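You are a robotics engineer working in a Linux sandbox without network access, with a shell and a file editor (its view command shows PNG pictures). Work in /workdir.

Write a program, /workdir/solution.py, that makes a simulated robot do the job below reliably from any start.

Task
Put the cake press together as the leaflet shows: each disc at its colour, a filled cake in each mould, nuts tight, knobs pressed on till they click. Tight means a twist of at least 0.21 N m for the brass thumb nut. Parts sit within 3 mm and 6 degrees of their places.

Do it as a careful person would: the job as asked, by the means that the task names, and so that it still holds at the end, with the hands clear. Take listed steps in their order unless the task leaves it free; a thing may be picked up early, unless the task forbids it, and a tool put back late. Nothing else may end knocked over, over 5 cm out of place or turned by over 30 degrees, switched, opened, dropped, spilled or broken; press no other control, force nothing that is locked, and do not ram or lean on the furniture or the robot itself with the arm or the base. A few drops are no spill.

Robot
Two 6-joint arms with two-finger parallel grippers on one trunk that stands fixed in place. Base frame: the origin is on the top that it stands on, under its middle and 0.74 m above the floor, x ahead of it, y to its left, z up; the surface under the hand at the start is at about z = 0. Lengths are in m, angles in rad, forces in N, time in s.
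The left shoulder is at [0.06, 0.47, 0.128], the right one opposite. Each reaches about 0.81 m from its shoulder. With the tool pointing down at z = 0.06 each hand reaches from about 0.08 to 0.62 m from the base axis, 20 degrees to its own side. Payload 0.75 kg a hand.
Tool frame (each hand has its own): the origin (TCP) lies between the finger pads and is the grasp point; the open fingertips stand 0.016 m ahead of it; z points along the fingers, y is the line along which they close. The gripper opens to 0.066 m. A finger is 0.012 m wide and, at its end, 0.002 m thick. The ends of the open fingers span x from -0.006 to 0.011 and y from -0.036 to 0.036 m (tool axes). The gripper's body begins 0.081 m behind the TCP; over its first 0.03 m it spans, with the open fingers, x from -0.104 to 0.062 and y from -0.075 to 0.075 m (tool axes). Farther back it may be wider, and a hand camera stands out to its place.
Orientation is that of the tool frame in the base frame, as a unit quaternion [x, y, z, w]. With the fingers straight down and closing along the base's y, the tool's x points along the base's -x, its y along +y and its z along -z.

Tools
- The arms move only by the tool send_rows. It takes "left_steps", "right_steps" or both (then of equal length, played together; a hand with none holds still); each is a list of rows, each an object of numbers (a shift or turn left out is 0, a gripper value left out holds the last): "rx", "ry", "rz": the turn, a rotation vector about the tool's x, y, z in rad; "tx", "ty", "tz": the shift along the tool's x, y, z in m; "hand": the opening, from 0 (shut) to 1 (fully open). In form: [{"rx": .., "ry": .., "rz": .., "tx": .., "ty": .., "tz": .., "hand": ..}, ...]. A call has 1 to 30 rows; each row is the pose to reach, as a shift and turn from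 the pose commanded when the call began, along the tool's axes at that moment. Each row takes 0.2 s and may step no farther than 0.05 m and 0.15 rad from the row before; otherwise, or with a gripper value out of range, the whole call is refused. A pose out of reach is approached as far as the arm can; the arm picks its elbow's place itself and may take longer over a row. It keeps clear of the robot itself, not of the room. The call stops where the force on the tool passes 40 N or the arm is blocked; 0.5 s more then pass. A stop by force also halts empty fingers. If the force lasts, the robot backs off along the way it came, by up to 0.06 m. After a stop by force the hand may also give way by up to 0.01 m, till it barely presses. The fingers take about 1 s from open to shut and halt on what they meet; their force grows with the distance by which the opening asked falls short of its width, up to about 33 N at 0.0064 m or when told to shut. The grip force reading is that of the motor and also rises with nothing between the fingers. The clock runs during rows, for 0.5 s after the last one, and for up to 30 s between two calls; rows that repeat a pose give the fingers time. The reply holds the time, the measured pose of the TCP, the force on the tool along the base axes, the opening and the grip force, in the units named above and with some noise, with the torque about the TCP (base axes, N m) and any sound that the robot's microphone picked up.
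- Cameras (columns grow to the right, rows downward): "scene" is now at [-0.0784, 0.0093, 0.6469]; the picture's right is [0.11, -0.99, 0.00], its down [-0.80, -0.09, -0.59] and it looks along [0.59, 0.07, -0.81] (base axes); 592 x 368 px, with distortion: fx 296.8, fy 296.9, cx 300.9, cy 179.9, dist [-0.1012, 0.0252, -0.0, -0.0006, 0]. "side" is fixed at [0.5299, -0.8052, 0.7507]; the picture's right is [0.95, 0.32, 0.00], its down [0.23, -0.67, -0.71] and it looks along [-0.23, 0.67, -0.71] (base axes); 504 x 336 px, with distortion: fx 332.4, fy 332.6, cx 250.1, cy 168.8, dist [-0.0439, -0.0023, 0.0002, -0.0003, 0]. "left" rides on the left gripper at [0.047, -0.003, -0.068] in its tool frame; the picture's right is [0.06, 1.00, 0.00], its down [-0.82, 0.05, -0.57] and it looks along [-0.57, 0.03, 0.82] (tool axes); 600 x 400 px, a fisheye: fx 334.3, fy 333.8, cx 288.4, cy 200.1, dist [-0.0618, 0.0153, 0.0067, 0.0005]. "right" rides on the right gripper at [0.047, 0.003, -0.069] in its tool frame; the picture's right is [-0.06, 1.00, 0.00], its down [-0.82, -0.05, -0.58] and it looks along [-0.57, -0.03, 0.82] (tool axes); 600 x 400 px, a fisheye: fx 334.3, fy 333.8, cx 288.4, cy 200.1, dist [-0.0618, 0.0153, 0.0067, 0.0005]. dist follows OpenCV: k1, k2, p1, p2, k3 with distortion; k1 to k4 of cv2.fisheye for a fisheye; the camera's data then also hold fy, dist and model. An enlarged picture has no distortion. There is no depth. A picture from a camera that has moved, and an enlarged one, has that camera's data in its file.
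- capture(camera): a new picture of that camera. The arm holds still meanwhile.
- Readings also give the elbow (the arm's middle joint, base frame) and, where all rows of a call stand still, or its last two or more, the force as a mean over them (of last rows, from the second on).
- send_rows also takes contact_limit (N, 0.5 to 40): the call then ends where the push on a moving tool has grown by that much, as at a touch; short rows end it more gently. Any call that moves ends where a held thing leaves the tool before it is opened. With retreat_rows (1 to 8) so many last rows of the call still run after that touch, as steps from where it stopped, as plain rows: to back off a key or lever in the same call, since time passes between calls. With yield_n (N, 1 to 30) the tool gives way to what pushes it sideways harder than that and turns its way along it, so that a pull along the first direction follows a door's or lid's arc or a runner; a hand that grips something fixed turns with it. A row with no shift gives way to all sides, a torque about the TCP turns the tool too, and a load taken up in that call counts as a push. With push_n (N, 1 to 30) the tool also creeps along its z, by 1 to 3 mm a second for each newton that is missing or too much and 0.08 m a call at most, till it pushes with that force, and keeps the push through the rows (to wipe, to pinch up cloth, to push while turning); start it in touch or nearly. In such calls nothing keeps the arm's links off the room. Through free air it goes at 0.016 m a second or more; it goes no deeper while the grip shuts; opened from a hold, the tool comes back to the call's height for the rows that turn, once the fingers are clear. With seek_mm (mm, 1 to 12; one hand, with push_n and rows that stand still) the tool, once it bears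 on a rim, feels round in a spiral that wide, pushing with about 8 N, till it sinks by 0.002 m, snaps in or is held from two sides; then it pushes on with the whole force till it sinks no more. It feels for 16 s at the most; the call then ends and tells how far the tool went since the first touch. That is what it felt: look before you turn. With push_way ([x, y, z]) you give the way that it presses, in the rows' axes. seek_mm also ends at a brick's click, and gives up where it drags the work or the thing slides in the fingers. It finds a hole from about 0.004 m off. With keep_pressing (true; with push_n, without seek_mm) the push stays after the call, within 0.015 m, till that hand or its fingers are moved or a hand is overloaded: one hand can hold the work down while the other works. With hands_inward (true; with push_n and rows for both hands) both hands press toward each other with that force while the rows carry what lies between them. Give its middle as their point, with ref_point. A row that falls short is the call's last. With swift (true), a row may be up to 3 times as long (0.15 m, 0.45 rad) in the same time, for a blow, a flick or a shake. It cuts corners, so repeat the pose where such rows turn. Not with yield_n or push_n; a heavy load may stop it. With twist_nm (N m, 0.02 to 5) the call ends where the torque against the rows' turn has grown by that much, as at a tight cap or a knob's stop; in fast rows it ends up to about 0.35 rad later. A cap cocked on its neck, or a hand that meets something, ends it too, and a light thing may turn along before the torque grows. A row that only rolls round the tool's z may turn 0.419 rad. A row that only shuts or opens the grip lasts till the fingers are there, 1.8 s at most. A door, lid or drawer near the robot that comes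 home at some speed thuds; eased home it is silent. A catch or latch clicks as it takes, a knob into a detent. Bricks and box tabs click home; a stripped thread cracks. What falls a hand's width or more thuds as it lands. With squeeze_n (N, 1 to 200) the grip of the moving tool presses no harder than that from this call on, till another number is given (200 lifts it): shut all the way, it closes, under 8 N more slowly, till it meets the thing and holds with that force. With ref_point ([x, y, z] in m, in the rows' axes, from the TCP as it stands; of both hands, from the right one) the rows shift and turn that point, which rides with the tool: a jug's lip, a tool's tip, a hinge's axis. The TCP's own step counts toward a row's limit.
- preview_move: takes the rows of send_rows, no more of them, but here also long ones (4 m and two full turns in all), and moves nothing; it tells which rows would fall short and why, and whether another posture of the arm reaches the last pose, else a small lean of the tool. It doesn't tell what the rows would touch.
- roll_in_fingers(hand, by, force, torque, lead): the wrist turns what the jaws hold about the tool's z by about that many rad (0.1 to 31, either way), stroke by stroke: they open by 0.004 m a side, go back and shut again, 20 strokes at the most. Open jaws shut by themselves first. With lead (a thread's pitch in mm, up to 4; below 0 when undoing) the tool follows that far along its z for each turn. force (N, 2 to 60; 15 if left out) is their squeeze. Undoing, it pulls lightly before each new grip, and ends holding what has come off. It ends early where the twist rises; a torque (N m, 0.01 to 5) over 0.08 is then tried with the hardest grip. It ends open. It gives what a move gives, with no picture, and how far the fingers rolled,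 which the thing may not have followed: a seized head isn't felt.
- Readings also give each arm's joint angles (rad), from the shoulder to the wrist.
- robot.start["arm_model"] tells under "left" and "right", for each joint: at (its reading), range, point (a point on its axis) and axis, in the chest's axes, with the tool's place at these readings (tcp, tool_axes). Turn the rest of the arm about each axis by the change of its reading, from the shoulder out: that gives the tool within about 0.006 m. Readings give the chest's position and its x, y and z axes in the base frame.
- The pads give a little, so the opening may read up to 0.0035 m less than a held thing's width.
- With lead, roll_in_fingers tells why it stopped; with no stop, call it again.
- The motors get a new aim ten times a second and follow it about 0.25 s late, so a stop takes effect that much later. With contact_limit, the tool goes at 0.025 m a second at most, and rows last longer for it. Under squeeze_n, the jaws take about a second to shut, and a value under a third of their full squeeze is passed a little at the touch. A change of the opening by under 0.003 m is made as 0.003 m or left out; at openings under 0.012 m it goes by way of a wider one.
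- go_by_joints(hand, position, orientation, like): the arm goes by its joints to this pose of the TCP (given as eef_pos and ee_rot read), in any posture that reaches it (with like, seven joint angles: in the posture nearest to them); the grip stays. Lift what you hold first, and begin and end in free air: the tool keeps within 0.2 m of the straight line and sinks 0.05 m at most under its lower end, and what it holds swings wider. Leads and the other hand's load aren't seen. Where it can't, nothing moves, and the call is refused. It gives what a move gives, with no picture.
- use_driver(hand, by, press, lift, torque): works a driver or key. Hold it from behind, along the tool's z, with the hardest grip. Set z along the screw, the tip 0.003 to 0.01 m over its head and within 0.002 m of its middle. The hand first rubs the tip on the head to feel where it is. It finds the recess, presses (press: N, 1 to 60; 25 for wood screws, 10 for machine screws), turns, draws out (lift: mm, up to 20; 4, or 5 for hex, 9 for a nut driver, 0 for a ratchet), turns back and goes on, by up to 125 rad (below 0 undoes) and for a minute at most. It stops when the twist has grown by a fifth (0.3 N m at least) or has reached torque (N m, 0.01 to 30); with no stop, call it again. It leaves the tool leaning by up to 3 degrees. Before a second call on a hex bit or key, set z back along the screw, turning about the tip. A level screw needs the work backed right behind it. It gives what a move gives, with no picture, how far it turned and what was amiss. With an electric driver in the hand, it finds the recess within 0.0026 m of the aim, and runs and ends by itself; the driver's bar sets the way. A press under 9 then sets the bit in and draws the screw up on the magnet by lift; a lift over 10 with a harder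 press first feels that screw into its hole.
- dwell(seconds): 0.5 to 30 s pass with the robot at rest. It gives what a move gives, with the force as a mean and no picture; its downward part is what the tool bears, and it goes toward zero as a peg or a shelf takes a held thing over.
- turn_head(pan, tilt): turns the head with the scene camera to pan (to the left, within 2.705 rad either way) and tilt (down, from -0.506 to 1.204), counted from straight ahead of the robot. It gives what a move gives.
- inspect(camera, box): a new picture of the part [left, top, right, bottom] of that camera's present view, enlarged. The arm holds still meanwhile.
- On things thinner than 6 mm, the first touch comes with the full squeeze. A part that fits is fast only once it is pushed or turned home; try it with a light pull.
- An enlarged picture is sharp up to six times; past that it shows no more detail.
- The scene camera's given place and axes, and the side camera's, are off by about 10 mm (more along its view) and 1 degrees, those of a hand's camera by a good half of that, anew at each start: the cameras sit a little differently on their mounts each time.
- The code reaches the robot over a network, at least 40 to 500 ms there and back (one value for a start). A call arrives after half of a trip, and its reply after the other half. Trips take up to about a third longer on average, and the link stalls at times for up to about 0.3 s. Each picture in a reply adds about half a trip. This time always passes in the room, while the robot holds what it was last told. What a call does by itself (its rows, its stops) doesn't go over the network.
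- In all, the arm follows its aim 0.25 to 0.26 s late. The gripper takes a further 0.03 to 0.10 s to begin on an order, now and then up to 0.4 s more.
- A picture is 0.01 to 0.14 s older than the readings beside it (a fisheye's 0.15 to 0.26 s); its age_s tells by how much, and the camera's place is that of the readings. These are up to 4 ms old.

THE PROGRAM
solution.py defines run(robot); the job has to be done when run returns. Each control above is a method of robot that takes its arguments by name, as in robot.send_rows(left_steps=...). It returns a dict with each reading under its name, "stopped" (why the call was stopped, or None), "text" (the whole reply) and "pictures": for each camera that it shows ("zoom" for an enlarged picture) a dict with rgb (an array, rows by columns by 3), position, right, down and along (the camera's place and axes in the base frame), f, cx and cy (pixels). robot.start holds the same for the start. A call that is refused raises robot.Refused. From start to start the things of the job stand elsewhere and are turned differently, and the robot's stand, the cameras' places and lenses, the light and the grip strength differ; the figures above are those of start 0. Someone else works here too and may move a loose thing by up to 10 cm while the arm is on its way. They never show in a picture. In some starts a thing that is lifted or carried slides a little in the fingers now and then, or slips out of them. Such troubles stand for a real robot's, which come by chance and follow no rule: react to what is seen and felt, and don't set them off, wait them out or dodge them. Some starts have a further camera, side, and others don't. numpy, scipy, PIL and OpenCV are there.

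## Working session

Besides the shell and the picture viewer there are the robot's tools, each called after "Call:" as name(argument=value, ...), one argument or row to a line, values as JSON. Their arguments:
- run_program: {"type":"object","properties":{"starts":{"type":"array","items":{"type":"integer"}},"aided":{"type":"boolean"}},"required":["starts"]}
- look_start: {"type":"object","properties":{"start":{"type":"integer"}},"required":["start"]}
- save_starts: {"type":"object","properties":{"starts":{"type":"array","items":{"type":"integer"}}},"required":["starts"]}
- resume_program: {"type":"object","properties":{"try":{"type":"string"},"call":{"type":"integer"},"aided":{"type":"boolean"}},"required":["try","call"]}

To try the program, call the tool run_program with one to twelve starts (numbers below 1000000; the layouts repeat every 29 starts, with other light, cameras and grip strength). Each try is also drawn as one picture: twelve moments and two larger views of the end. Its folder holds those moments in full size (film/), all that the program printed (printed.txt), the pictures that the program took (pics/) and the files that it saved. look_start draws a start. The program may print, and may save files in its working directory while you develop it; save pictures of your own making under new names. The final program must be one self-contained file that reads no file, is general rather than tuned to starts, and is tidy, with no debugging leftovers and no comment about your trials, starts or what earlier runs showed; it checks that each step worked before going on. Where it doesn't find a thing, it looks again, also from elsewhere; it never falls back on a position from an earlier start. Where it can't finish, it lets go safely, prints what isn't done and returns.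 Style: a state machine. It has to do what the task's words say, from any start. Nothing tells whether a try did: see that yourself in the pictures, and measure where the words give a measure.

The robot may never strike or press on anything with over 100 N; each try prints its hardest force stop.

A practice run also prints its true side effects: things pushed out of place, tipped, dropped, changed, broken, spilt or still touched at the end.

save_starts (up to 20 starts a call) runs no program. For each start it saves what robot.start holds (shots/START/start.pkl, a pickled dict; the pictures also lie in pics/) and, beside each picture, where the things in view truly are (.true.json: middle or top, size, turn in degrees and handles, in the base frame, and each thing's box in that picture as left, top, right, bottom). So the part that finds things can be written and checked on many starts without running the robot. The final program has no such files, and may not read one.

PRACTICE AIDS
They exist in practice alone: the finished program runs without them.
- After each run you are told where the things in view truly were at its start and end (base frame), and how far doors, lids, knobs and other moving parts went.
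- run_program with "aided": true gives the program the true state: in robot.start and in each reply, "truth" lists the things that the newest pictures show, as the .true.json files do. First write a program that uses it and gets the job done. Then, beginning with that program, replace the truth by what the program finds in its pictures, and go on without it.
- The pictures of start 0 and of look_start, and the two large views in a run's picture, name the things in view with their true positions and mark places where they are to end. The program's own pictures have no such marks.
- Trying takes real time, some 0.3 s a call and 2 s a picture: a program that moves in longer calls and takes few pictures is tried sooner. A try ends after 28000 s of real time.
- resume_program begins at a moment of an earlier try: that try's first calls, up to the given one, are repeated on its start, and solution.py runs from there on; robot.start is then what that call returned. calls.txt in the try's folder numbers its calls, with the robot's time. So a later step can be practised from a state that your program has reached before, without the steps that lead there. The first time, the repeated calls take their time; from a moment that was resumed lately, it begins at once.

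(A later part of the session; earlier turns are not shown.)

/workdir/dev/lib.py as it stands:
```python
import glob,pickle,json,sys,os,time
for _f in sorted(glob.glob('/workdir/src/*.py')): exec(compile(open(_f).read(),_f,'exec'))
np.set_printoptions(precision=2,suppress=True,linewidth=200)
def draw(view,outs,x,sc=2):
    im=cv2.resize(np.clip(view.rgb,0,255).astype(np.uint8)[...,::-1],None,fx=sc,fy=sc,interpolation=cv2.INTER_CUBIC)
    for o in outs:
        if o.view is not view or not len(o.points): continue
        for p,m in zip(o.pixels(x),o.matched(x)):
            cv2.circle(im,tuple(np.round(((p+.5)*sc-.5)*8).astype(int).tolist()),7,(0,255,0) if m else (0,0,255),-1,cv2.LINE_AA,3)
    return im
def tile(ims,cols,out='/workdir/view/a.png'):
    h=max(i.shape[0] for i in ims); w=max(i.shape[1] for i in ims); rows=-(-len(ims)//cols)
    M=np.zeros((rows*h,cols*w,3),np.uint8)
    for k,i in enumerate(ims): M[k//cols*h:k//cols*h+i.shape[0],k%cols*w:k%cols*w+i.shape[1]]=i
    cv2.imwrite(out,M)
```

```bash
cd /workdir; cat src/50_bench.py src/60_plan.py; cat dev/harness.py dev/wrapper.py
```

```text
# ---------------------------------------------------------------------------
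# What stands where on the table
# ---------------------------------------------------------------------------

class Bench:
    """The plate, the fixtures and the parts, as last seen."""

    def __init__(self, robot):
        self.robot = robot
        self.stand = Thing(STAND, np.eye(4))
        self.plate = None
        self.marks = []
        self.furniture = [self.stand, Thing(WALL, np.eye(4))]
        self.loose = []
        self.seated = {}
        self.head_error = np.eye(4)

    @property
    def fixtures(self):
        return [*self.furniture, self.plate, *self.seated.values()]

    @property
    def things(self):
        return self.fixtures + self.loose

    @property
    def complete(self):
        return not any(self.missing(kind) for kind in KINDS)

    def seat_of(self, kind, index):
        return self.plate.frame @ upright(0, kind.places[index] * MM, kind.seat)

    def missing(self, kind):
        """How many parts of a kind are neither in place nor known to lie on the table."""
        return len(kind.places) - sum(thing.kind is kind for thing in self.things)

    def enlarged(self, box):
        view = View(self.robot.inspect(camera="scene", box=[int(edge) for edge in box])["pictures"]["zoom"])
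        view.camera = self.head_error @ view.given
        return view

    def overview(self):
        """The table from above, pieced together from enlarged pictures of the head's camera."""
        size = View(self.robot.start["pictures"]["scene"]).size
        corners = [np.array(corner) * size * 0.317 for corner in itertools.product(range(3), repeat=2)]
        tiles = [self.enlarged([*corner, *(corner + 0.365 * size)]) for corner in corners]
        if self.plate is None:
            self.find_plate(from_above(tiles))
            for tile in tiles:
                tile.camera = self.head_error @ tile.given
        return from_above(tiles)

    def find_plate(self, plan):
        """Finds the plate and, by it and the feet of the arms, how the head's camera truly sits."""
        shifts = span(0.045, 0.003)
        trials = twists(x=shifts, y=shifts, z=span(0.024, 0.008), rz=span(3 * DEG, DEG))
        motion, match, _ = register([self.stand], plan, upright(0.06, 0), (0.03, 0.03, 0.02, 0, 0, 0.03),
                                    trials=trials, blur=3)
        camera = inverse(motion) @ plan.camera

        bluish = (plan.rgb * plan.gain) @ (-1, 0, 1) > 0
        cover = cv2.blur(np.float32(bluish & ~plan.blocked), (320, 100))
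        row, column = np.unravel_index(cover.argmax(), cover.shape)
        x, y, _ = plan.on_level([column, row], 0.016)[0]
        shifts = span(0.03, 0.003)
        trials = twists(x=shifts, y=shifts, rz=span(20 * DEG, DEG))
        plate = measure(Thing(PLATE, upright(x + 0.007, y)), plan, (0.03, 0.03, 0.02, 0.03, 0.03, 0.3),
                        trials=trials, blur=3, tries=3)
        if min(match, plate.match) < 0.3:
            raise Setback("the base plate was not found")

        x, y, _ = apply(inverse(motion), plate.place)
        placings = ((self.stand.moved(motion), lambda twist: inverse(nudged(camera, twist[:6]))),
                    (plate, lambda twist: inverse(nudged(camera, twist[:6]))
                     @ upright(x + twist[6], y + twist[7], 0, twist[8])))
        outlines, pixels = [], []
        for thing, placing in placings:
            edges = visible_edges(thing, plan, ())
            pixels.append(plan.project(edges[:, :3]))
            outlines.append(Outline(plan, apply(inverse(thing.frame), edges[:, :3]),
                                    edges[:, 3:] @ thing.frame[:3, :3], placing))
        spread = np.array([0.03] * 8 + [1.0])
        twist = least_squares(lambda twist: np.concatenate(
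            [(outline.pixels(twist) - seen).ravel() for outline, seen in zip(outlines, pixels)]
            + [twist / spread]), np.zeros(9)).x
        twist, _ = fit(outlines, twist, spread, (5, 4, 3, 3, 2, 2, 1.5))
        self.head_error = nudged(camera, twist[:6]) @ inverse(plan.camera)
        self.plate = Thing(PLATE, upright(x + twist[6], y + twist[7], 0, twist[8]))

    def read_marks(self, plan):
        patches = [[(MARK_X, y + aside, 16) for aside in range(-12, 13, 4)] for y in STATIONS]
        self.marks = [colour_at(plan, apply(self.plate.frame, np.array(patch) * MM)) for patch in patches]

    def find_leaflet(self, plan):
        """The leaflet is the largest pale patch behind the plate; its lower edge is on the table."""
        colours = plan.rgb * plan.gain
        pale = (colours[..., 2] > 0.78 * colours[..., 1]) & (colours[..., 1] > 0.5)
        pale = cv2.morphologyEx(np.uint8(pale), cv2.MORPH_CLOSE, np.ones((5, 5)))
        xs, ys = np.arange(self.plate.place[0] + 0.08, TABLE[1, 0], MM), np.arange(*TABLE[:, 1], MM)
        grid = np.dstack([*np.meshgrid(xs, ys, indexing="ij"), np.zeros((len(xs), len(ys)))])
        cover = cv2.blur(sample(np.float32(pale), plan.project(grid)), (420, 1))
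        rows = np.nonzero(cover.max(1) > 0.9)[0]
        if len(rows):
            middle = ys[cover[rows[0]:rows[0] + 10].sum(0).argmax()]
            frame = pose(rotation([0, LEAFLET_LEAN, 0]), [xs[rows[0]], middle, 0])
            self.furniture.append(Thing(LEAFLET, frame))

    def find_tray(self):
        """The tray lies under the row of cakes."""
        cakes = np.array([part.place[:2] for part in self.loose if part.kind is CAKE])
        if len(cakes) == len(CAKE.places):
            way = np.linalg.svd(cakes - cakes.mean(0))[2][0]
            self.furniture.append(Thing(TRAY, upright(*cakes.mean(0), 0, np.arctan2(way[1], way[0]))))

    def confirms(self, plan, part):
        """Whether the plan shows the part where it is thought to be."""
        seen = measure(part, plan, (0.002, 0.002, 0, 0, 0, 0), self.things)
        return seen.match > 0.5 and length(seen.place - part.place) < 0.003

    def take_stock(self, plan):
        """Adds what the plan shows of the missing parts, the best matches first."""
        found = [part for kind in KINDS if self.missing(kind)
                 for part in find_upright(plan, kind, self.fixtures)]
        for part in sorted(found, key=lambda part: -part.match):
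            core = apply(part.frame, [0, 0, 0.006])
            free = all(thing.distance(core) > 0.008 for thing in self.things if thing.shape is not TRAY)
            if free and self.missing(part.kind):
                self.loose.append(part)


# ---------------------------------------------------------------------------
# Planning grasps and ways
# ---------------------------------------------------------------------------

DOWNWARD = np.diag([-1.0, 1.0, -1.0])
PAD = np.array([0.002, 0.0, 0.012])   # the middle of what the fingers grip with, in the tool's frame
TIP = 0.0158
TIP_MIDDLE = np.array([0.0033, 0.0, TIP])
AMPLE = 0.016                         # more clearance than this is no better
HOVER = 0.025
DETOUR = 4.0                          # what setting a part down on the way costs
LEANS = np.array([0, 10, -10, 20, -20, 30, -30, 40]) * DEG
BRACE_PAD = np.array([0.002, 0.0, 0.005])
BRACE_LEAN = 83 * DEG
BRACE_HEIGHT = 0.128                  # of the pads, with the fingers just over the bar


def balls_in(xs, ys, zs, radius):
    """Balls (x, y, z, radius) that fill a box given in millimetres."""
    axes = [np.linspace(low + 0.7 * radius, high - 0.7 * radius, max(2, round((high - low) / radius / 1.5)))
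            for low, high in (xs, ys, zs)]
    return np.array([(*centre, radius) for centre in itertools.product(*axes)]) * MM


def finger_balls():
    """Balls on the skin of one finger, with y counted from the inner face of its tip."""
    heights = (-60, -48, -37, -15, 15)
    sides = ((-29, -27, -20.6, -12.8, -1.7), (27, 27, 18.7, 14.4, 8.3), (6, 6, 6, 4, 1), (28, 28, 26, 16, 1.5))
    balls = []
    for z in (15, 10, 4, -3, -10, -18, -27, -37, -48, -60):
        back, front, inner, outer = (np.interp(z, heights, side) for side in sides)
        for x in np.linspace(back, front, int((front - back) / 9) + 2):
            balls += [(x, y, z, 0.8) for y in np.linspace(inner, outer, int((outer - inner) / 12) + 2)]
    return np.array(balls) * MM


FINGER_BALLS = finger_balls()
RAIL = ((-32, 31), (-75, 75), (-102, -70))
BRACKET = ((-102, -30), (-24, 24), (-140, -84))
BRACKET_END = ((-120, -90), (-24, 24), (-140, -98))
LENS = ((28, 62), (-15, 15), (-100, -65))
HAND_BALLS = np.vstack([balls_in(*RAIL, 12), balls_in(*BRACKET, 14), balls_in(*BRACKET_END, 14), balls_in(*LENS, 9),
                        np.array([(0, 0, z, 42) for z in (-130, -165, -200)]) * MM])
GRIPPER = (Shape().box(*RAIL).box(*BRACKET).box(*BRACKET_END).box(*LENS).cylinder(42, -240, -100)
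           .box((-29, 27), (-45, 45), (-70, -37)).box((-21, 19), (-43, 43), (-37, -15))
           .box((-13, 15), (-33, 33), (-15, 0)).box((-7, 12), (-25, 25), (0, 16)))


def part_balls(part):
    """Balls that fill a part, in the frame that its pose is given in."""
    balls = [balls_in(*(box.T / MM), 6) for box in part.shape.boxes]
    for _, _, radius, low, high, _ in part.shape.cylinders:
        for z in np.linspace(low, high, int((high - low) / 0.012) + 2):
            rim = Shape(12).circle(radius / MM, z / MM).points
            balls.append(np.c_[rim, np.zeros(len(rim))])
    balls = np.vstack(balls)
    return np.c_[apply(part.frame, balls[:, :3]), balls[:, 3]]


def gripper_balls(opening):
    finger = FINGER_BALLS + (0, opening / 2, 0, 0)
    return np.vstack([finger, finger * (1, -1, 1, 1), HAND_BALLS])


def clearances(arm, postures, balls, obstacles):
    """How far balls that ride on the tool, and the forearm, stay from the obstacles."""
    frames = arm.base @ joint_frames(postures)
    tools, elbows, wrists = frames[:, 6], frames[:, None, 2, :3, 3], frames[:, None, 4, :3, 3]
    forearms = wrists + np.linspace(0.1, 1, 8)[:, None] * (elbows - wrists)
    centres = np.hstack([balls[:, :3] @ tools[:, :3, :3].transpose(0, 2, 1) + tools[:, None, :3, 3], forearms])
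    radii = np.r_[balls[:, 3], np.full(8, 0.042)]
    gaps = np.where(radii > 0.005, centres[..., 2] - radii, 2 * AMPLE)
    middles = centres.mean(0)
    sweeps = length(centres - middles).max(0) + radii
    for thing in obstacles:
        near = thing.distance(middles) < sweeps + 2 * AMPLE
        if near.any():
            gaps[:, near] = np.minimum(gaps[:, near], thing.distance(centres[:, near]) - radii[near])
    return np.minimum(gaps.min(1), 2 * AMPLE)


def within_reach(arm, tools):
    wrists = ((inverse(arm.base) @ tools) @ (0, 0, -HAND, 1))[..., :3]
    joints, (low, high) = arm.joints_for(tools), arm.limits
    return ((length(wrists) < REACH) & (length(wrists[..., :2]) > 0.1)
            & ((low < joints) & (joints < high)).all(-1))


def grip_on(kind, lean):
    """The tool's pose in the frame of a part that it holds at that lean."""
    pad = PAD * (kind is not NUT, 0, 1)
    across = upright(0, 0, kind.hold + TIP - PAD[2], np.pi / 2 * (kind is BAR))
    return across @ pose(rotation([0, -lean, 0]) @ DOWNWARD) @ pose(place=-pad)


@dataclass
class Stance:
    """A pose of the tool at a part, and the poses that lead away from it into free air."""

    arm: Arm
    way: np.ndarray
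    opening: float
    cost: float

    @property
    def tool(self):
        return self.way[0]

    @property
    def gate(self):
        return self.way[-1]


def upward(rise):
    return np.outer((0, 0.012, 0.006 + rise / 2, rise), UP)


def best_stance(arm, tools, shifts, openings, obstacles):
    """Of the tool's poses, the one with the most room and the least twist of the wrist, or None."""
    ways = np.array([[shifted(tool, shift) for shift in shifts] for tool in tools])
    ways = ways[within_reach(arm, ways).all(1)]
    if not len(ways):
        return None
    postures = arm.joints_for(ways)
    strain = 0.25 * np.abs(postures[:, 0, 5]) + 0.5 * np.abs(postures[:, 0, 3])
    best = None
    for narrowing, opening in enumerate(np.minimum(openings, FULL_OPENING)):
        if best is None or best.cost > 2 * narrowing:
            room = clearances(arm, postures.reshape(-1, 6), gripper_balls(opening), obstacles).reshape(len(ways), -1)
            costs = strain + 2 * narrowing + 12 * np.maximum(1 - room[:, 1:].min(1) / AMPLE, 0) ** 2
            costs[room.min(1) < 0.001] = np.inf
            if costs.min() < (best.cost if best else np.inf):
                best = Stance(arm, ways[costs.argmin()], opening, costs.min())
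    return best


def headings(kind):
    """The turns about a part's axis that leave it looking the same."""
    return [upright(0, 0, 0, angle * DEG) for angle in range(0, 360, 180 if kind is BAR else 10)]


def pick_stance(arm, part, lean, obstacles):
    kind = part.kind
    tools = [part.frame @ heading @ grip_on(kind, lean) for heading in headings(kind)]
    rise = kind.height - kind.hold + HOVER
    return best_stance(arm, tools, upward(rise), kind.width + np.array([0.014, 0.007]), obstacles)


def place_stance(arm, kind, goal, final, grip, obstacles):
    goal = shifted(goal, final * kind.fall * UP)
    tools = [goal @ heading @ grip for heading in headings(kind)]
    rise = kind.entry + 0.012 - goal[2, 3] if final else HOVER
    return best_stance(arm, tools, upward(rise), kind.width + np.array([0.012, 0.007]), obstacles)


def brace_stance(arm, bench, index):
    """How the arm holds a plunger's rod from the front, with its fingertips just over the bar."""
    rod = bench.seated[PLUNGER, index]
    turn = rotation([0, -BRACE_LEAN, 0]) @ DOWNWARD
    tools = [bench.plate.frame @ upright(0, STATIONS[index] * MM, BRACE_HEIGHT, heading) @ pose(turn, -turn @ BRACE_PAD)
             for heading in span(30 * DEG, 5 * DEG)]
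    shifts = [(0, 0, 0), (-0.015, 0, 0.015)] + [(-0.042, arm.side * y, 0.015) for y in np.linspace(0, 0.2, 6)]
    return best_stance(arm, tools, shifts, [0.03], [thing for thing in bench.things if thing is not rod])


@dataclass
class Transfer:
    """One trip of a part in one hand: to its seat (final), or to a free spot for a new grip."""

    part: Thing
    pick: Stance
    goal: np.ndarray
    final: bool
    cost: float
    brace: Stance = None


def with_brace(things, brace):
    return things + [Thing(GRIPPER, tool) for tool in (brace.way if brace else ())]


def perched(part, seat):
    """Whether a nut or a knob rests on its stud or rod already."""
    return part.kind.perch > 0 and length(part.place - seat[:3, 3]) < part.kind.perch + 0.005


def free_spots(bench, part, count=6):
    """Places on the table with room round them, well within the reach of both arms."""
    spots = np.array(list(itertools.product(np.arange(0.04, 0.5, 0.01), span(0.25, 0.01), [0.005])))
    room = np.min([thing.distance(spots) for thing in bench.things if thing is not part], 0)
    stretch = np.max([length(spots[:, :2] - np.array(shoulder) * MM) for shoulder in SHOULDERS.values()], 0)
    costs = np.where(room > 0.042, np.maximum(stretch, 0.54) - 2 * np.minimum(room, 0.075), np.inf)
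    chosen = []
    while len(chosen) < count and costs.min() < np.inf:
        chosen.append(spots[costs.argmin()])
        costs[length(spots - chosen[-1]) < 0.05] = np.inf
    return [upright(x, y) for x, y, _ in chosen]


def plan_transfer(arms, bench, parts, index):
    """The first trip of the cheapest way for one of the parts to its seat, or None."""
    kind = parts[0].kind
    seat = bench.seat_of(kind, index)
    parts = [part for part in parts if perched(part, seat)] or parts
    grips = list(itertools.product(LEANS, arms))
    braces = {arm: brace_stance(other, bench, index) for arm, other in (arms, arms[::-1]) if kind is KNOB}

    def others(part):
        return [thing for thing in bench.things if thing is not part]

    def leaning(lean, weight):
        return weight * abs(lean) * (1 + 2 * abs(lean))

    @cache
    def taking(lean, arm, part, standing):
        return pick_stance(arm, standing, lean, others(part))

    @cache
    def seating(lean, arm):
        if (kind is NUT and lean) or (kind is KNOB and not braces[arm]):
            return None
        return place_stance(arm, kind, seat, True, grip_on(kind, lean), with_brace(bench.things, braces.get(arm)))

    def cheapest(start, end, weight, limit):
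        """The cost and first stance of the best trip between two places, if it is under the limit."""
        first = None
        for lean, arm in grips:
            cost = leaning(lean, weight)
            there = cost < limit and end(lean, arm)
            here = there and cost + there.cost < limit and start(lean, arm)
            if here and cost + here.cost + there.cost < limit:
                limit, first = cost + here.cost + there.cost, here
        return limit, first

    best, limit = None, np.inf
    care = 5 if kind is CAKE else 12
    for part in parts:
        start = seating if perched(part, seat) else partial(taking, part=part, standing=part)
        limit, pick = cheapest(start, seating, care, limit)
        if pick:
            best = Transfer(part, pick, seat, True, limit, braces.get(pick.arm))
    for part in parts if kind not in (CAKE, BAR) else ():
        for spot in free_spots(bench, part) if limit > DETOUR + 0.5 else ():
            at_spot = partial(taking, part=part, standing=replace(part, frame=spot))
            onward, second = cheapest(at_spot, seating, care, limit - DETOUR - 0.5)
            cost, pick = cheapest(partial(taking, part=part, standing=part), at_spot, 5, limit - DETOUR - onward - 0.5)
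            if pick and second:
                limit = cost + DETOUR + onward
                best = Transfer(part, pick, spot, False, limit)
    return best


def climb(arm, tool, height):
    """Joint angles that raise the tool to a height, drawing it in where the reach runs out."""
    postures = []
    for z in np.linspace(0, max(height - tool[2, 3], 0), 12):
        local = inverse(arm.base) @ shifted(tool, z * UP)
        wrist = apply(local, -HAND * UP)
        excess = length(wrist[:2]) - np.sqrt(max(REACH ** 2 - wrist[2] ** 2, 0.01))
        postures.append(joints_at(shifted(local, -max(excess, 0) * unit(wrist * (1, 1, 0)))))
    return np.array(postures)


def plan_way(arm, goal, obstacles):
    """Joint angles that take the tool up, across and down to the goal, no higher than needed."""
    start = arm.tool
    balls = gripper_balls(arm.opening)
    if arm.held:
        balls = np.vstack([balls, part_balls(arm.held)])
    ways = []
    for height in np.arange(max(start[2, 3], goal[2, 3]), 0.4, 0.015):
        up, down = climb(arm, start, height), climb(arm, goal, height)[::-1]
        across = np.linspace(up[-1], down[0], int(np.abs(down[0] - up[-1]).max() / 0.02) + 2)
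        room = clearances(arm, across, balls, obstacles)
        ends = clearances(arm, np.vstack([up, down]), balls, obstacles)
        ways.append((min(room.min(), ends.min() + AMPLE), np.vstack([up, across, down])))
        if room.min() > 1.2 * AMPLE:
            break
    room, way = max(ways, key=lambda way: way[0])
    if room < 0.006:
        raise Setback(f"no clear way for the {arm.hand} arm")
    return way
"""Development wrapper: log.txt, overlays (ov/), checkpoints (ck/NCALL_STATE.pkl)."""
import sys; sys.path.insert(0,'/workdir/dev')
import lib,io,traceback
from lib import *
CONST={k:v for k,v in vars(lib).items() if isinstance(v,(Kind,Shape))}
CONST.update({k.name+'.shape':k.shape for k in KINDS})
class P(pickle.Pickler):
    def persistent_id(s,o):
        if isinstance(o,Spy): return 'robot'
        if isinstance(o,lib.State): return 'State.'+o.name
        for k,v in CONST.items():
            if v is o: return k
class U(pickle.Unpickler):
    robot=None
    def persistent_load(s,k): return s.robot if k=='robot' else lib.State[k[6:]] if k.startswith('State.') else CONST[k]
def save(o,f): P(open(f,'wb')).dump(o)
def load(f,robot=None): u=U(open(f,'rb')); u.robot=robot; return u.load()
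LOGF=None
def log(*a):
    print(*a,file=LOGF or sys.stdout,flush=True)
def f1(v): return '['+' '.join('%.1f'%x for x in np.ravel(v))+']'
KNOWN=('stops so far','clock','left_','right_','chest','head pan','left joints','right joints')
class Spy:
    def __init__(s,robot,n=0): s.r=robot; s.n=n; s.start=robot.start; s.Refused=robot.Refused; s.clock=0; s.truth=None; s.replies=[]
    def __getattr__(s,name):
        def call(**kw):
            r=getattr(s.r,name)(**kw); s.n+=name!='preview_move'; s.clock=r.get('clock',s.clock); s.last=r
            if r.get('truth') and r.get('pictures'): s.truth=r['truth']
            s.replies.append((s.n,name,kw,{k:v for k,v in r.items() if k!='pictures'}))
            if name not in('capture','inspect'):
                x=[l for l in r['text'].split('\n') if l.strip() and not l.startswith(KNOWN)]
                if x: log('    #%d %s:'%(s.n,name),' / '.join(x)[:600])
            return r
        return call
_reg=lib.register; NOV=[0]
def register(things,view,pivot,spread,others=(),trials=None,blur=2.0,tries=1):
    r=_reg(things,view,pivot,spread,others,trials,blur,tries)
    if view.size[0]<1000 and LOGF and not QUIET[0]:
        NOV[0]+=1; t=things[0]; name=t.kind.name if t.kind else 'plate' if len(things)==1 else 'all'
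        log('    ov%d %s %s m=%.2f'%(NOV[0],sys._getframe(2 if sys._getframe(1).f_code.co_name=='measure' else 1).f_code.co_name,name,r[1]),f1(difference(inverse(pivot)@r[0]@pivot,np.eye(4))*1000))
        cv2.imwrite('ov/%d.jpg'%NOV[0],overlay(things,view,r[0],others))
        v=object.__new__(View); v.__dict__.update(view.__dict__,_directions={},rgb=view.rgb.astype(np.float16))
        save((things,v,pivot,spread,others,trials,blur,tries),'ov/%d.pkl'%NOV[0])
    return r
QUIET=[False]
def loadov(f):
    a=list(load(f)); a[1].rgb=a[1].rgb.astype(np.float32); return a
def overlay(things,view,motion,others,sc=1):
    mv=[t.moved(motion) for t in things]; oth=[o for o in others if o not in things]
    e=np.vstack([visible_edges(t,view,mv+oth) for t in mv])
    return draw(view,[Outline(view,e[:,:3],e[:,3:],lambda x:inverse(view.camera))],0,sc)
lib.register=register
def begin(robot,ck=None):
    global LOGF
    LOGF=open('log.txt','w'); os.makedirs('ov',exist_ok=True); os.makedirs('ck',exist_ok=True)
    if ck:
        spy=Spy(robot,int(os.path.basename(ck).split('_')[0])); A,spy.start=load(ck,spy)
    else: spy=Spy(robot); A=Assembly(spy)
    return A,spy
def go(A,spy,until=lambda A:False):
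    try:
        while A.state is not State.DONE and not until(A):
            st=A.state; slim={'pictures':{'scene':spy.start['pictures']['scene']}}
            save((A,slim),'ck/%04d_%s.pkl'%(spy.n,st.name)); t=time.process_time(); n=spy.n
            so=sys.stdout; sys.stdout=buf=io.StringIO()
            try: A.step()
            finally: sys.stdout=so
            if buf.getvalue(): print(buf.getvalue(),end=''); log('!!',buf.getvalue().strip())
            x=''
            if st is State.CHOOSE and A.state is State.APPROACH:
                T=A.transfer; x='%s %d %s %s from %s lean %.0f cost %.1f'%(A.job[0].name,A.job[1],T.pick.arm.hand,'final' if T.final else 'to '+f1(T.goal[:2,3]*1000),f1(T.part.place*1000),180-lean_of(T.pick.tool)/DEG,T.cost)
            elif A.arm and A.arm.held: x='w=%.1f part-goal %s'%(A.arm.opening*1000,f1(((A.arm.tool@A.arm.held.frame)[:3,3]-A.transfer.goal[:3,3])*1000))
            elif st is State.VERIFY: x='part-goal %s tilt %.1f'%(f1((A.transfer.part.place-A.transfer.goal[:3,3])*1000),lean_of(A.transfer.part.frame)/DEG)
            log('%s%s #%d t=%.0f cpu=%.1f'%('' if st is State.CHOOSE else '  ',st.name,n,spy.clock,time.process_time()-t),x)
        save((A,{'pictures':{'scene':spy.start['pictures']['scene']}}),'ck/%04d_END.pkl'%spy.n)
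    except Exception: log(traceback.format_exc()); print(traceback.format_exc()[-600:])
    pickle.dump(spy.replies,open('replies.pkl','wb'))
def rundir(n): return glob.glob('/workdir/runs/%s*'%n)[0]
def picture(run,n):
    f=[f for f in glob.glob(rundir(run)+'/pics/%03d_*.json'%n) if 'true' not in f][0]
    d=json.load(open(f)); d['rgb']=cv2.imread(f[:-4]+'png')[...,::-1]; return d
def replies(run): return {n:(name,kw,r) for n,name,kw,r in pickle.load(open(rundir(run)+'/replies.pkl','rb'))}
class Replay:
    """Feeds the zoom pictures of a run, from call n on."""
    def __init__(s,run,n=0):
        s.run=run; s.ns=sorted(int(os.path.basename(f).split('_')[0]) for f in glob.glob(rundir(run)+'/pics/*zoom*.png')); s.ns=[k for k in s.ns if k>n]
        s.start={'pictures':{'scene':dict(json.load(open('/workdir/start0/pics/000_scene.json')),rgb=np.zeros((368,592,3)))}}
    def inspect(s,**kw): return {'pictures':{'zoom':picture(s.run,s.ns.pop(0))}}
def showplan(plan,things,out='/workdir/view/a.png',sc=1):
    im=overlay(things,plan,np.eye(4),[]); cv2.imwrite(out,cv2.resize(im,None,fx=sc,fy=sc,interpolation=cv2.INTER_AREA))
import sys; sys.path.insert(0,'/workdir/dev')
from harness import *
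def run(robot):
    ck=open('/workdir/dev/resume.txt').read().split()
    A,spy=begin(robot,glob.glob(rundir(ck[0])+'/ck/%s*'%ck[1])[0] if ck and robot.start.get('clock',1)>0 else None)
    go(A,spy,eval('lambda A:'+(open('/workdir/dev/until.txt').read().strip() or 'False')))
```

```bash
cd /workdir; for s in 0 1 3 4; do echo == $s; grep -n -A14 "^CHOOSE.*cake" runs/022_start$s/log.txt | cut -c1-150 | head -48; done
```

```text
== 0
142:CHOOSE #235 t=437 cpu=0.1 cake 0 right final from [333.8 -428.3 4.0] lean 0 cost 0.5
143-    ov75 find_part cake m=0.51 [-0.4 0.0 0.0 0.0 -0.0 -0.0]
144-    ov76 find_part cake m=0.51 [-0.5 -0.1 0.0 0.0 -0.0 0.0]
145-  APPROACH #235 t=448 cpu=0.3 
146-  GRASP #241 t=456 cpu=0.0 w=41.8 part-goal [34.5 -476.2 -10.5]
147-    ov77 find_held cake m=0.27 [-1.3 -0.0 -0.0 -0.0 0.0 -0.0]
148-!! Setback in CARRY: the cake is not in the fingers as it was
149-  CARRY #244 t=456 cpu=0.0 w=41.8 part-goal [34.5 -476.2 -10.5]
150-  RECOVER #245 t=457 cpu=0.0 w=41.8 part-goal [34.5 -476.2 -10.5]
151-    ov78 find_held cake m=0.27 [-1.3 -0.0 -0.0 -0.0 0.0 -0.0]
152-!! Setback in CARRY: the cake is not in the fingers as it was
153-  CARRY #246 t=457 cpu=0.0 w=41.8 part-goal [34.5 -476.2 -10.5]
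154-  RECOVER #247 t=458 cpu=0.0 w=41.8 part-goal [1.0 -0.7 15.6]
155-    ov79 find_held cake m=0.22 [-1.2 -0.0 -0.0 -0.0 -0.0 -0.0]
156-  CARRY #248 t=461 cpu=0.1 w=41.8 part-goal [1.0 -0.4 25.8]
--
163:CHOOSE #257 t=469 cpu=0.1 cake 0 right final from [333.1 -428.6 4.1] lean 0 cost 0.5
164-    ov82 find_part cake m=0.61 [0.2 -0.1 0.1 -0.0 -0.0 -0.0]
165-    ov83 find_part cake m=0.48 [-0.3 -0.0 -0.0 0.0 0.0 -0.0]
166-  APPROACH #257 t=476 cpu=0.1 
167-  GRASP #263 t=486 cpu=0.0 w=40.2 part-goal [33.5 -476.2 -10.8]
168-    ov84 find_held cake m=0.26 [-1.2 0.0 -0.0 0.0 0.0 0.0]
169-!! Setback in CARRY: the cake is not in the fingers as it was
170-  CARRY #267 t=486 cpu=0.0 w=40.2 part-goal [33.5 -476.2 -10.8]
171-  RECOVER #268 t=487 cpu=0.0 w=40.2 part-goal [33.6 -476.1 -10.7]
172-    ov85 find_held cake m=0.21 [-1.2 0.0 -0.0 0.0 0.0 0.0]
173-!! Setback in CARRY: the cake is not in the fingers as it was
174-  CARRY #269 t=487 cpu=0.0 w=40.2 part-goal [33.6 -476.1 -10.7]
175-  RECOVER #270 t=488 cpu=0.0 w=40.2 part-goal [-0.1 -0.3 15.2]
176-    ov86 find_held cake m=0.24 [-1.2 -0.0 0.0 -0.0 0.0 -0.0]
177-  CARRY #271 t=491 cpu=0.1 w=40.2 part-goal [0.1 -0.9 24.1]
--
184:CHOOSE #280 t=500 cpu=0.1 cake 0 right final from [483.1 -439.1 4.0] lean 0 cost 0.5
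185-    ov89 find_part cake m=0.55 [-0.0 -0.1 -0.1 -0.0 -0.0 0.0]
186-    ov90 find_part cake m=0.55 [0.4 -0.3 -0.2 0.0 0.0 0.0]
187-  APPROACH #280 t=509 cpu=0.1 
188-  GRASP #286 t=516 cpu=0.0 w=42.1 part-goal [184.3 -486.2 -10.6]
189-    ov91 find_held cake m=0.43 [-0.7 -0.0 0.0 -0.0 0.0 0.0]
190-  CARRY #289 t=528 cpu=0.5 w=42.1 part-goal [0.8 -0.4 48.9]
191-    ov92 find_plate plate m=0.89 [-0.4 0.6 1.1 -0.0 0.3 0.4]
192-    ov93 find_held cake m=0.30 [0.4 -0.0 -0.0 -0.0 -0.0 -0.0]
193-!! Setback in ALIGN: the cake is not in the fingers as it was
194-  ALIGN #293 t=528 cpu=0.1 w=42.1 part-goal [1.2 -1.0 47.8]
195-  RECOVER #294 t=529 cpu=0.0 w=42.1 part-goal [0.9 -0.8 48.0]
196-    ov94 find_held cake m=0.30 [0.4 -0.0 -0.0 -0.0 -0.0 0.0]
197-!! Setback in CARRY: the cake is not in the fingers as it was
198-  CARRY #295 t=529 cpu=0.0 w=42.1 part-goal [0.9 -0.8 48.0]
== 1
121:CHOOSE #212 t=439 cpu=0.2 cake 0 right final from [277.7 -363.4 4.0] lean 20 cost 3.1
122-    ov69 find_part cake m=0.62 [-0.2 -0.7 -0.0 -0.0 -0.0 -0.0]
123-    ov70 find_part cake m=0.62 [-0.1 0.2 0.0 -0.0 -0.0 0.0]
124-  APPROACH #212 t=462 cpu=0.2 
125-  GRASP #221 t=476 cpu=0.0 w=41.0 part-goal [-21.6 -461.4 -10.6]
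126-    ov71 find_held cake m=0.39 [-0.1 -0.0 0.0 -0.0 0.0 0.0]
127-  CARRY #226 t=488 cpu=0.2 w=41.0 part-goal [0.2 -1.0 46.2]
128-    ov72 find_plate plate m=0.89 [-0.0 0.6 -0.0 -0.0 -0.1 0.3]
129-    ov73 find_held cake m=0.29 [1.7 -0.0 0.0 -0.0 0.0 0.0]
130-!! Setback in ALIGN: the cake is not in the fingers as it was
131-  ALIGN #230 t=488 cpu=0.1 w=41.0 part-goal [0.3 -1.7 46.3]
132-  RECOVER #231 t=490 cpu=0.0 w=41.0 part-goal [0.1 -1.2 47.1]
133-    ov74 find_held cake m=0.26 [1.5 0.0 0.0 0.0 0.0 -0.0]
134-!! Setback in CARRY: the cake is not in the fingers as it was
135-  CARRY #232 t=490 cpu=0.0 w=41.0 part-goal [0.1 -1.2 47.1]
--
145:CHOOSE #244 t=514 cpu=0.2 cake 0 right final from [427.2 -351.2 4.0] lean 20 cost 3.1
146-    ov78 find_part cake m=0.59 [-2.5 -0.8 -0.1 -0.0 -0.0 -0.0]
147-    ov79 find_part cake m=0.50 [2.2 -0.0 0.1 0.0 -0.0 -0.0]
148-  APPROACH #244 t=525 cpu=0.1 
149-  GRASP #250 t=536 cpu=0.0 w=41.4 part-goal [128.3 -448.7 -10.3]
150-    ov80 find_held cake m=0.35 [2.9 -0.0 0.0 0.0 -0.0 -0.0]
151-  CARRY #254 t=548 cpu=0.3 w=41.4 part-goal [-0.2 0.1 46.3]
152-    ov81 find_plate plate m=0.88 [-0.0 0.9 0.1 -0.0 -0.1 0.6]
153-    ov82 find_held cake m=0.44 [-2.1 -0.0 -0.0 -0.0 -0.0 0.0]
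154-    ov83 find_plate plate m=0.87 [-0.1 -0.4 0.1 -0.0 0.0 0.1]
155-    ov84 find_held cake m=0.40 [-0.0 -0.0 -0.0 -0.0 -0.0 0.0]
156-  ALIGN #258 t=554 cpu=0.2 w=41.4 part-goal [-0.8 0.8 38.0]
157-  LOWER #263 t=556 cpu=0.0 
158-  RELEASE #264 t=561 cpu=0.0 
159-    ov85 find_plate plate m=0.91 [0.9 1.9 0.4 0.1 -0.2 0.7]
--
162:CHOOSE #267 t=561 cpu=0.1 cake 1 right final from [352.0 -357.7 4.0] lean 0 cost 0.0
163-    ov87 find_part cake m=0.65 [-1.1 -0.3 -0.0 -0.0 0.0 -0.0]
164-    ov88 find_part cake m=0.70 [0.4 -0.1 0.1 0.0 -0.0 0.0]
165-  APPROACH #267 t=574 cpu=0.2 
166-  GRASP #273 t=583 cpu=0.0 w=41.4 part-goal [52.2 -373.9 -10.5]
167-    ov89 find_held cake m=0.40 [-0.0 0.0 0.0 0.0 0.0 -0.0]
168-  CARRY #276 t=591 cpu=0.3 w=41.4 part-goal [0.8 -1.0 49.7]
169-    ov90 find_plate plate m=0.90 [0.1 0.5 0.0 0.0 -0.0 0.6]
170-    ov91 find_held cake m=0.47 [-0.0 0.0 -0.0 0.0 -0.0 -0.0]
171-    ov92 find_plate plate m=0.90 [-0.1 -0.1 0.4 0.0 0.0 0.4]
172-    ov93 find_held cake m=0.40 [-0.0 0.0 -0.0 0.0 -0.0 -0.0]
173-  ALIGN #279 t=605 cpu=0.2 w=41.4 part-goal [-0.6 0.4 39.6]
174-  LOWER #288 t=607 cpu=0.0 
175-  RELEASE #289 t=612 cpu=0.0 
176-    ov94 find_plate plate m=0.92 [0.2 0.0 -0.3 -0.1 -0.1 0.7]
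--
== 3
142:CHOOSE #255 t=526 cpu=0.1 cake 0 right final from [402.3 -403.0 4.0] lean 0 cost 0.6
143-    ov75 find_part cake m=0.72 [-0.8 1.3 0.0 0.0 0.0 0.0]
144-    ov76 find_part cake m=0.59 [-0.1 -0.1 0.1 0.0 0.0 0.0]
145-  APPROACH #255 t=540 cpu=0.3 
146-  GRASP #262 t=550 cpu=0.0 w=42.4 part-goal [103.0 -448.7 -11.1]
147-    ov77 find_held cake m=0.44 [0.2 -0.0 0.0 -0.0 0.0 -0.0]
148-  CARRY #266 t=563 cpu=0.4 w=42.4 part-goal [2.3 -1.9 49.0]
149-    ov78 find_plate plate m=0.80 [0.0 1.1 0.2 0.0 -0.0 -1.1]
150-    ov79 find_held cake m=0.34 [0.0 -0.0 0.0 -0.0 0.0 -0.0]
151-    ov80 find_plate plate m=0.89 [-0.2 0.0 0.1 -0.1 0.0 0.2]
152-    ov81 find_held cake m=0.37 [0.0 -0.0 -0.0 -0.0 -0.0 0.0]
153-  ALIGN #270 t=579 cpu=0.2 w=42.4 part-goal [-0.9 0.8 38.3]
154-  LOWER #280 t=581 cpu=0.0 
155-  RELEASE #281 t=585 cpu=0.0 
156-    ov82 find_plate plate m=0.89 [0.1 -0.1 -0.0 0.0 0.0 -0.1]
--
159:CHOOSE #284 t=585 cpu=0.0 cake 1 right final from [476.7 -415.2 4.0] lean 0 cost 0.0
160-    ov84 find_part cake m=0.61 [-1.2 1.6 -0.1 -0.0 0.0 -0.0]
161-    ov85 find_part cake m=0.60 [-0.8 -0.3 0.2 -0.0 -0.0 -0.0]
162-  APPROACH #284 t=603 cpu=0.4 
163-  GRASP #291 t=613 cpu=0.0 w=40.9 part-goal [174.7 -380.2 -10.6]
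164-    ov86 find_held cake m=0.38 [1.5 0.0 -0.0 0.0 -0.0 0.0]
165-  CARRY #295 t=620 cpu=0.2 w=40.9 part-goal [1.6 -0.8 47.6]
166-    ov87 find_plate plate m=0.92 [0.0 0.9 0.1 -0.0 0.0 -0.4]
167-    ov88 find_held cake m=0.36 [-1.7 -0.0 -0.0 0.0 -0.0 -0.0]
168-    ov89 find_plate plate m=0.92 [-0.3 -0.2 0.2 -0.0 0.0 0.1]
169-    ov90 find_held cake m=0.27 [-0.0 -0.0 -0.0 -0.0 -0.0 -0.0]
170-!! Setback in ALIGN: the cake is not in the fingers as it was
171-  ALIGN #298 t=625 cpu=0.1 w=40.9 part-goal [1.4 0.1 38.7]
172-  RECOVER #302 t=626 cpu=0.0 w=40.9 part-goal [1.5 0.1 38.9]
173-    ov91 find_held cake m=0.27 [-0.0 -0.0 -0.0 -0.0 -0.0 0.0]
--
185:CHOOSE #314 t=644 cpu=0.0 cake 1 right final from [474.3 -414.4 4.1] lean 0 cost 0.0
186-    ov95 find_part cake m=0.61 [0.4 1.4 0.1 -0.0 -0.0 -0.0]
187-    ov96 find_part cake m=0.63 [-0.9 -0.6 0.2 -0.0 -0.0 -0.0]
188-  APPROACH #314 t=652 cpu=0.1 
189-  GRASP #320 t=661 cpu=0.0 w=40.7 part-goal [175.6 -379.2 -10.7]
190-    ov97 find_held cake m=0.36 [-0.3 -0.0 -0.0 0.0 -0.0 0.0]
191-  CARRY #323 t=669 cpu=0.2 w=40.7 part-goal [0.1 -0.2 47.4]
192-    ov98 find_plate plate m=0.92 [-0.2 0.8 0.1 0.0 0.0 0.4]
193-    ov99 find_held cake m=0.41 [0.2 -0.0 0.0 -0.0 0.0 0.0]
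194-    ov100 find_plate plate m=0.92 [0.1 -0.0 -0.1 -0.0 -0.0 -0.5]
195-    ov101 find_held cake m=0.37 [0.0 -0.0 0.0 -0.0 0.0 0.0]
196-  ALIGN #326 t=673 cpu=0.1 w=40.7 part-goal [1.2 -0.0 38.8]
197-  LOWER #330 t=675 cpu=0.0 
198-  RELEASE #331 t=679 cpu=0.0 
199-    ov102 find_plate plate m=0.93 [-0.2 -0.1 -0.2 -0.1 0.1 0.9]
--
== 4
134:CHOOSE #239 t=424 cpu=0.1 cake 0 right final from [327.3 -424.6 4.0] lean 0 cost 0.0
135-    ov74 find_part cake m=0.57 [-0.5 -1.0 0.1 -0.0 -0.0 -0.0]
136-    ov75 find_part cake m=0.59 [-0.5 0.7 -0.0 0.0 -0.0 0.0]
137-  APPROACH #239 t=434 cpu=0.3 
138-  GRASP #245 t=441 cpu=0.0 w=40.8 part-goal [27.6 -471.1 -11.7]
139-    ov76 find_held cake m=0.24 [-1.0 0.0 -0.0 0.0 -0.0 -0.0]
140-!! Setback in CARRY: the cake is not in the fingers as it was
141-  CARRY #248 t=441 cpu=0.0 w=40.8 part-goal [27.6 -471.1 -11.7]
142-  RECOVER #249 t=442 cpu=0.0 w=40.8 part-goal [27.5 -471.2 -11.7]
143-    ov77 find_held cake m=0.28 [-1.0 0.0 -0.0 0.0 -0.0 0.0]
144-!! Setback in CARRY: the cake is not in the fingers as it was
145-  CARRY #250 t=442 cpu=0.0 w=40.8 part-goal [27.5 -471.2 -11.7]
146-  RECOVER #251 t=443 cpu=0.0 w=40.8 part-goal [0.6 0.8 14.2]
147-    ov78 find_held cake m=0.28 [-1.1 0.0 -0.0 0.0 0.0 -0.0]
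148-  CARRY #252 t=446 cpu=0.1 w=40.8 part-goal [0.1 0.3 24.7]
--
155:CHOOSE #261 t=454 cpu=0.1 cake 0 right final from [327.9 -424.9 4.1] lean 0 cost 0.0
156-    ov81 find_part cake m=0.60 [-0.0 -0.2 0.1 -0.0 -0.0 0.0]
157-    ov82 find_part cake m=0.50 [0.0 0.4 0.0 0.0 -0.0 0.0]
158-  APPROACH #261 t=460 cpu=0.1 
159-  GRASP #267 t=467 cpu=0.0 w=44.0 part-goal [28.9 -471.8 -10.8]
160-    ov83 find_held cake m=0.35 [0.4 -0.0 -0.0 -0.0 -0.0 -0.0]
161-  CARRY #270 t=478 cpu=0.3 w=44.0 part-goal [-0.8 1.0 49.3]
162-    ov84 find_plate plate m=0.89 [-0.5 0.0 -1.1 -0.1 0.0 0.6]
163-    ov85 find_held cake m=0.39 [0.6 -0.0 -0.0 -0.0 -0.0 -0.0]
164-    ov86 find_plate plate m=0.70 [0.6 1.4 1.1 0.1 0.1 -1.0]
165-    ov87 find_held cake m=0.48 [-2.1 0.0 -0.0 0.0 -0.0 0.0]
166-  ALIGN #274 t=486 cpu=0.2 w=44.0 part-goal [0.2 -0.4 39.0]
167-  LOWER #281 t=488 cpu=0.0 
168-  RELEASE #282 t=492 cpu=0.0 
169-    ov88 find_plate plate m=0.84 [0.2 -0.4 -0.7 -0.1 0.0 0.6]
--
177:CHOOSE #299 t=504 cpu=0.2 cake 0 right final from [475.8 -441.7 4.0] lean 0 cost 0.0
178-    ov90 find_part cake m=0.57 [-0.5 -0.4 -0.1 -0.0 0.0 0.0]
179-    ov91 find_part cake m=0.62 [0.2 -0.4 -0.2 -0.0 0.0 -0.0]
180-  APPROACH #299 t=515 cpu=0.1 
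181-  GRASP #305 t=523 cpu=0.0 w=40.8 part-goal [176.6 -489.3 -11.9]
182-    ov92 find_held cake m=0.39 [-2.0 -0.0 -0.0 -0.0 0.0 -0.0]
183-  CARRY #308 t=533 cpu=0.4 w=40.8 part-goal [-0.5 -0.5 42.4]
184-    ov93 find_plate plate m=0.90 [0.0 0.6 0.4 0.0 -0.1 1.3]
185-    ov94 find_held cake m=0.52 [3.0 -0.0 -0.0 -0.0 -0.0 0.0]
186-    ov95 find_plate plate m=0.90 [0.3 0.0 -0.0 -0.0 -0.1 0.5]
187-    ov96 find_held cake m=0.50 [0.1 0.0 0.0 0.0 0.0 -0.0]
188-  ALIGN #312 t=542 cpu=0.2 w=40.8 part-goal [0.5 -1.0 36.7]
189-  LOWER #320 t=544 cpu=0.0 
190-  RELEASE #321 t=548 cpu=0.0 
191-    ov97 find_plate plate m=0.86 [0.2 -0.0 -1.0 -0.1 0.1 0.0]
--
```

```bash
cd /workdir; cat dev/rd.py dev/ov.py dev/sum.py dev/ed.py dev/lib.py; ls runs/022_start1
```

```text
import sys; sys.path.insert(0,'/workdir/dev')
from harness import *
run,a0,b0=sys.argv[1],int(sys.argv[2]),int(sys.argv[3]); R=replies(run)
cks=sorted(glob.glob(rundir(run)+'/ck/*'),key=os.path.getmtime); last=None
for n in range(a0,b0+1):
    if n not in R or 'left_eef_pos' not in R[n][2]: continue
    ck=[f for f in cks if int(os.path.basename(f)[:4])<n][-1]
    if ck!=last: A,_=load(ck); last=ck; print(os.path.basename(ck))
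    name,kw,r=R[n]; h=kw.get('hand') or ('left' if 'left_steps' in kw else 'right'); a=[x for x in A.arms if x.hand==h][0]; a.read(r)
    x=difference(a.tool@a.held.frame,A.transfer.goal)[:3] if a.held else difference(a.tool,(A.stance if a is A.arm or not A.transfer.brace else A.transfer.brace).tool)[:3]
    print(n,name[:4],len(kw.get(h+'_steps',[])),h[0],'t%.0f'%r['clock'],f1(x*1000),'w%.1f'%(r[h+'_gripper_width']*1000),'g%.0f'%r[h+'_gripper_force'],'F',f1(r.get(h+'_mean force',r[h+'_contact_force'])),'Mz',r[h+'_moment'][2],'roll %.2f'%a.readings[5])
import sys,glob; sys.path.insert(0,'/workdir/dev')
from lib import *
ims=[]
for n in sys.argv[2:]:
    s,_,k=n.rpartition(':'); d=glob.glob('/workdir/runs/%s'%sys.argv[1]+('_start'+s if s else '*'))[0]
    im=cv2.imread(glob.glob(f'{d}/pics/{int(k[1:]):03d}_*.png')[0] if k[0]=='p' else f'{d}/ov/{k}.jpg'); cv2.putText(im,n,(5,20),0,.7,(0,255,255),2); ims.append(im)
tile(ims,min(len(ims),3 if len(ims)!=4 else 2))
import sys,glob,re
for d in sorted(glob.glob('/workdir/runs/%s*'%sys.argv[1])):
    out=[];cur=d.split('/')[-1]
    for l in open(d+'/log.txt'):
        l=l.rstrip(); w=l.split()
        if not w: continue
        if l.startswith('CHOOSE'):
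            out.append(cur); m=re.search(r'cpu=\S+ (\w+ \d \w)\w+ (\w+).*lean (\S+) cost (\S+)',l)
            cur='%s %s'%(w[1],'%s%s l%s c%s:'%(m[1],'' if m[2]=='final' else ' RELAY',m[3],m[4]) if m else 'CHOOSE')
        elif w[0].startswith('ov'):
            m=float(w[3][2:])
            if m<.65: cur+=' %s:%s%.2f'%(w[0],w[1].replace('find_','')[:4],m)
        elif w[0] in('GRASP',) and len(w)>4: cur+=' '+w[4]
        elif w[0]=='VERIFY': cur+=' '+w[2]+' '+' '.join(w[5:])
        elif w[0].isupper() and w[0] in('APPROACH','GRASP','CARRY','LOWER','RELEASE','ALIGN'): pass
        elif w[0].isupper(): cur+=' '+w[0]+w[1]
        else: cur+='\n      '+l.strip()[:int(sys.argv[3]) if len(sys.argv)>3 else 230]
    out.append(cur); print('\n'.join(out[int(sys.argv[2]) if len(sys.argv)>2 else 0:]))
import glob
def sub(n, old, new):
    path=glob.glob('/workdir/src/%s*'%n)[0]
    s=open(path).read(); assert s.count(old)==1,(path,old[:70],s.count(old)); open(path,'w').write(s.replace(old,new))
def between(n, a, b, new):
    """replace from the start of a up to (not including) b"""
    path=glob.glob('/workdir/src/%s*'%n)[0]
    s=open(path).read(); assert s.count(a)==1,(path,a,s.count(a)); i=s.index(a); j=s.index(b,i+len(a)) if b else len(s); open(path,'w').write(s[:i]+new+s[j:])
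import glob,pickle,json,sys,os,time
for _f in sorted(glob.glob('/workdir/src/*.py')): exec(compile(open(_f).read(),_f,'exec'))
np.set_printoptions(precision=2,suppress=True,linewidth=200)
def draw(view,outs,x,sc=2):
    im=cv2.resize(np.clip(view.rgb,0,255).astype(np.uint8)[...,::-1],None,fx=sc,fy=sc,interpolation=cv2.INTER_CUBIC)
    for o in outs:
        if o.view is not view or not len(o.points): continue
        for p,m in zip(o.pixels(x),o.matched(x)):
            cv2.circle(im,tuple(np.round(((p+.5)*sc-.5)*8).astype(int).tolist()),7,(0,255,0) if m else (0,0,255),-1,cv2.LINE_AA,3)
    return im
def tile(ims,cols,out='/workdir/view/a.png'):
    h=max(i.shape[0] for i in ims); w=max(i.shape[1] for i in ims); rows=-(-len(ims)//cols)
    M=np.zeros((rows*h,cols*w,3),np.uint8)
    for k,i in enumerate(ims): M[k//cols*h:k//cols*h+i.shape[0],k%cols*w:k%cols*w+i.shape[1]]=i
    cv2.imwrite(out,M)
calls.txt
ck
film
film.png
log.txt
ov
pics
printed.txt
replies.pkl
solution.py
```

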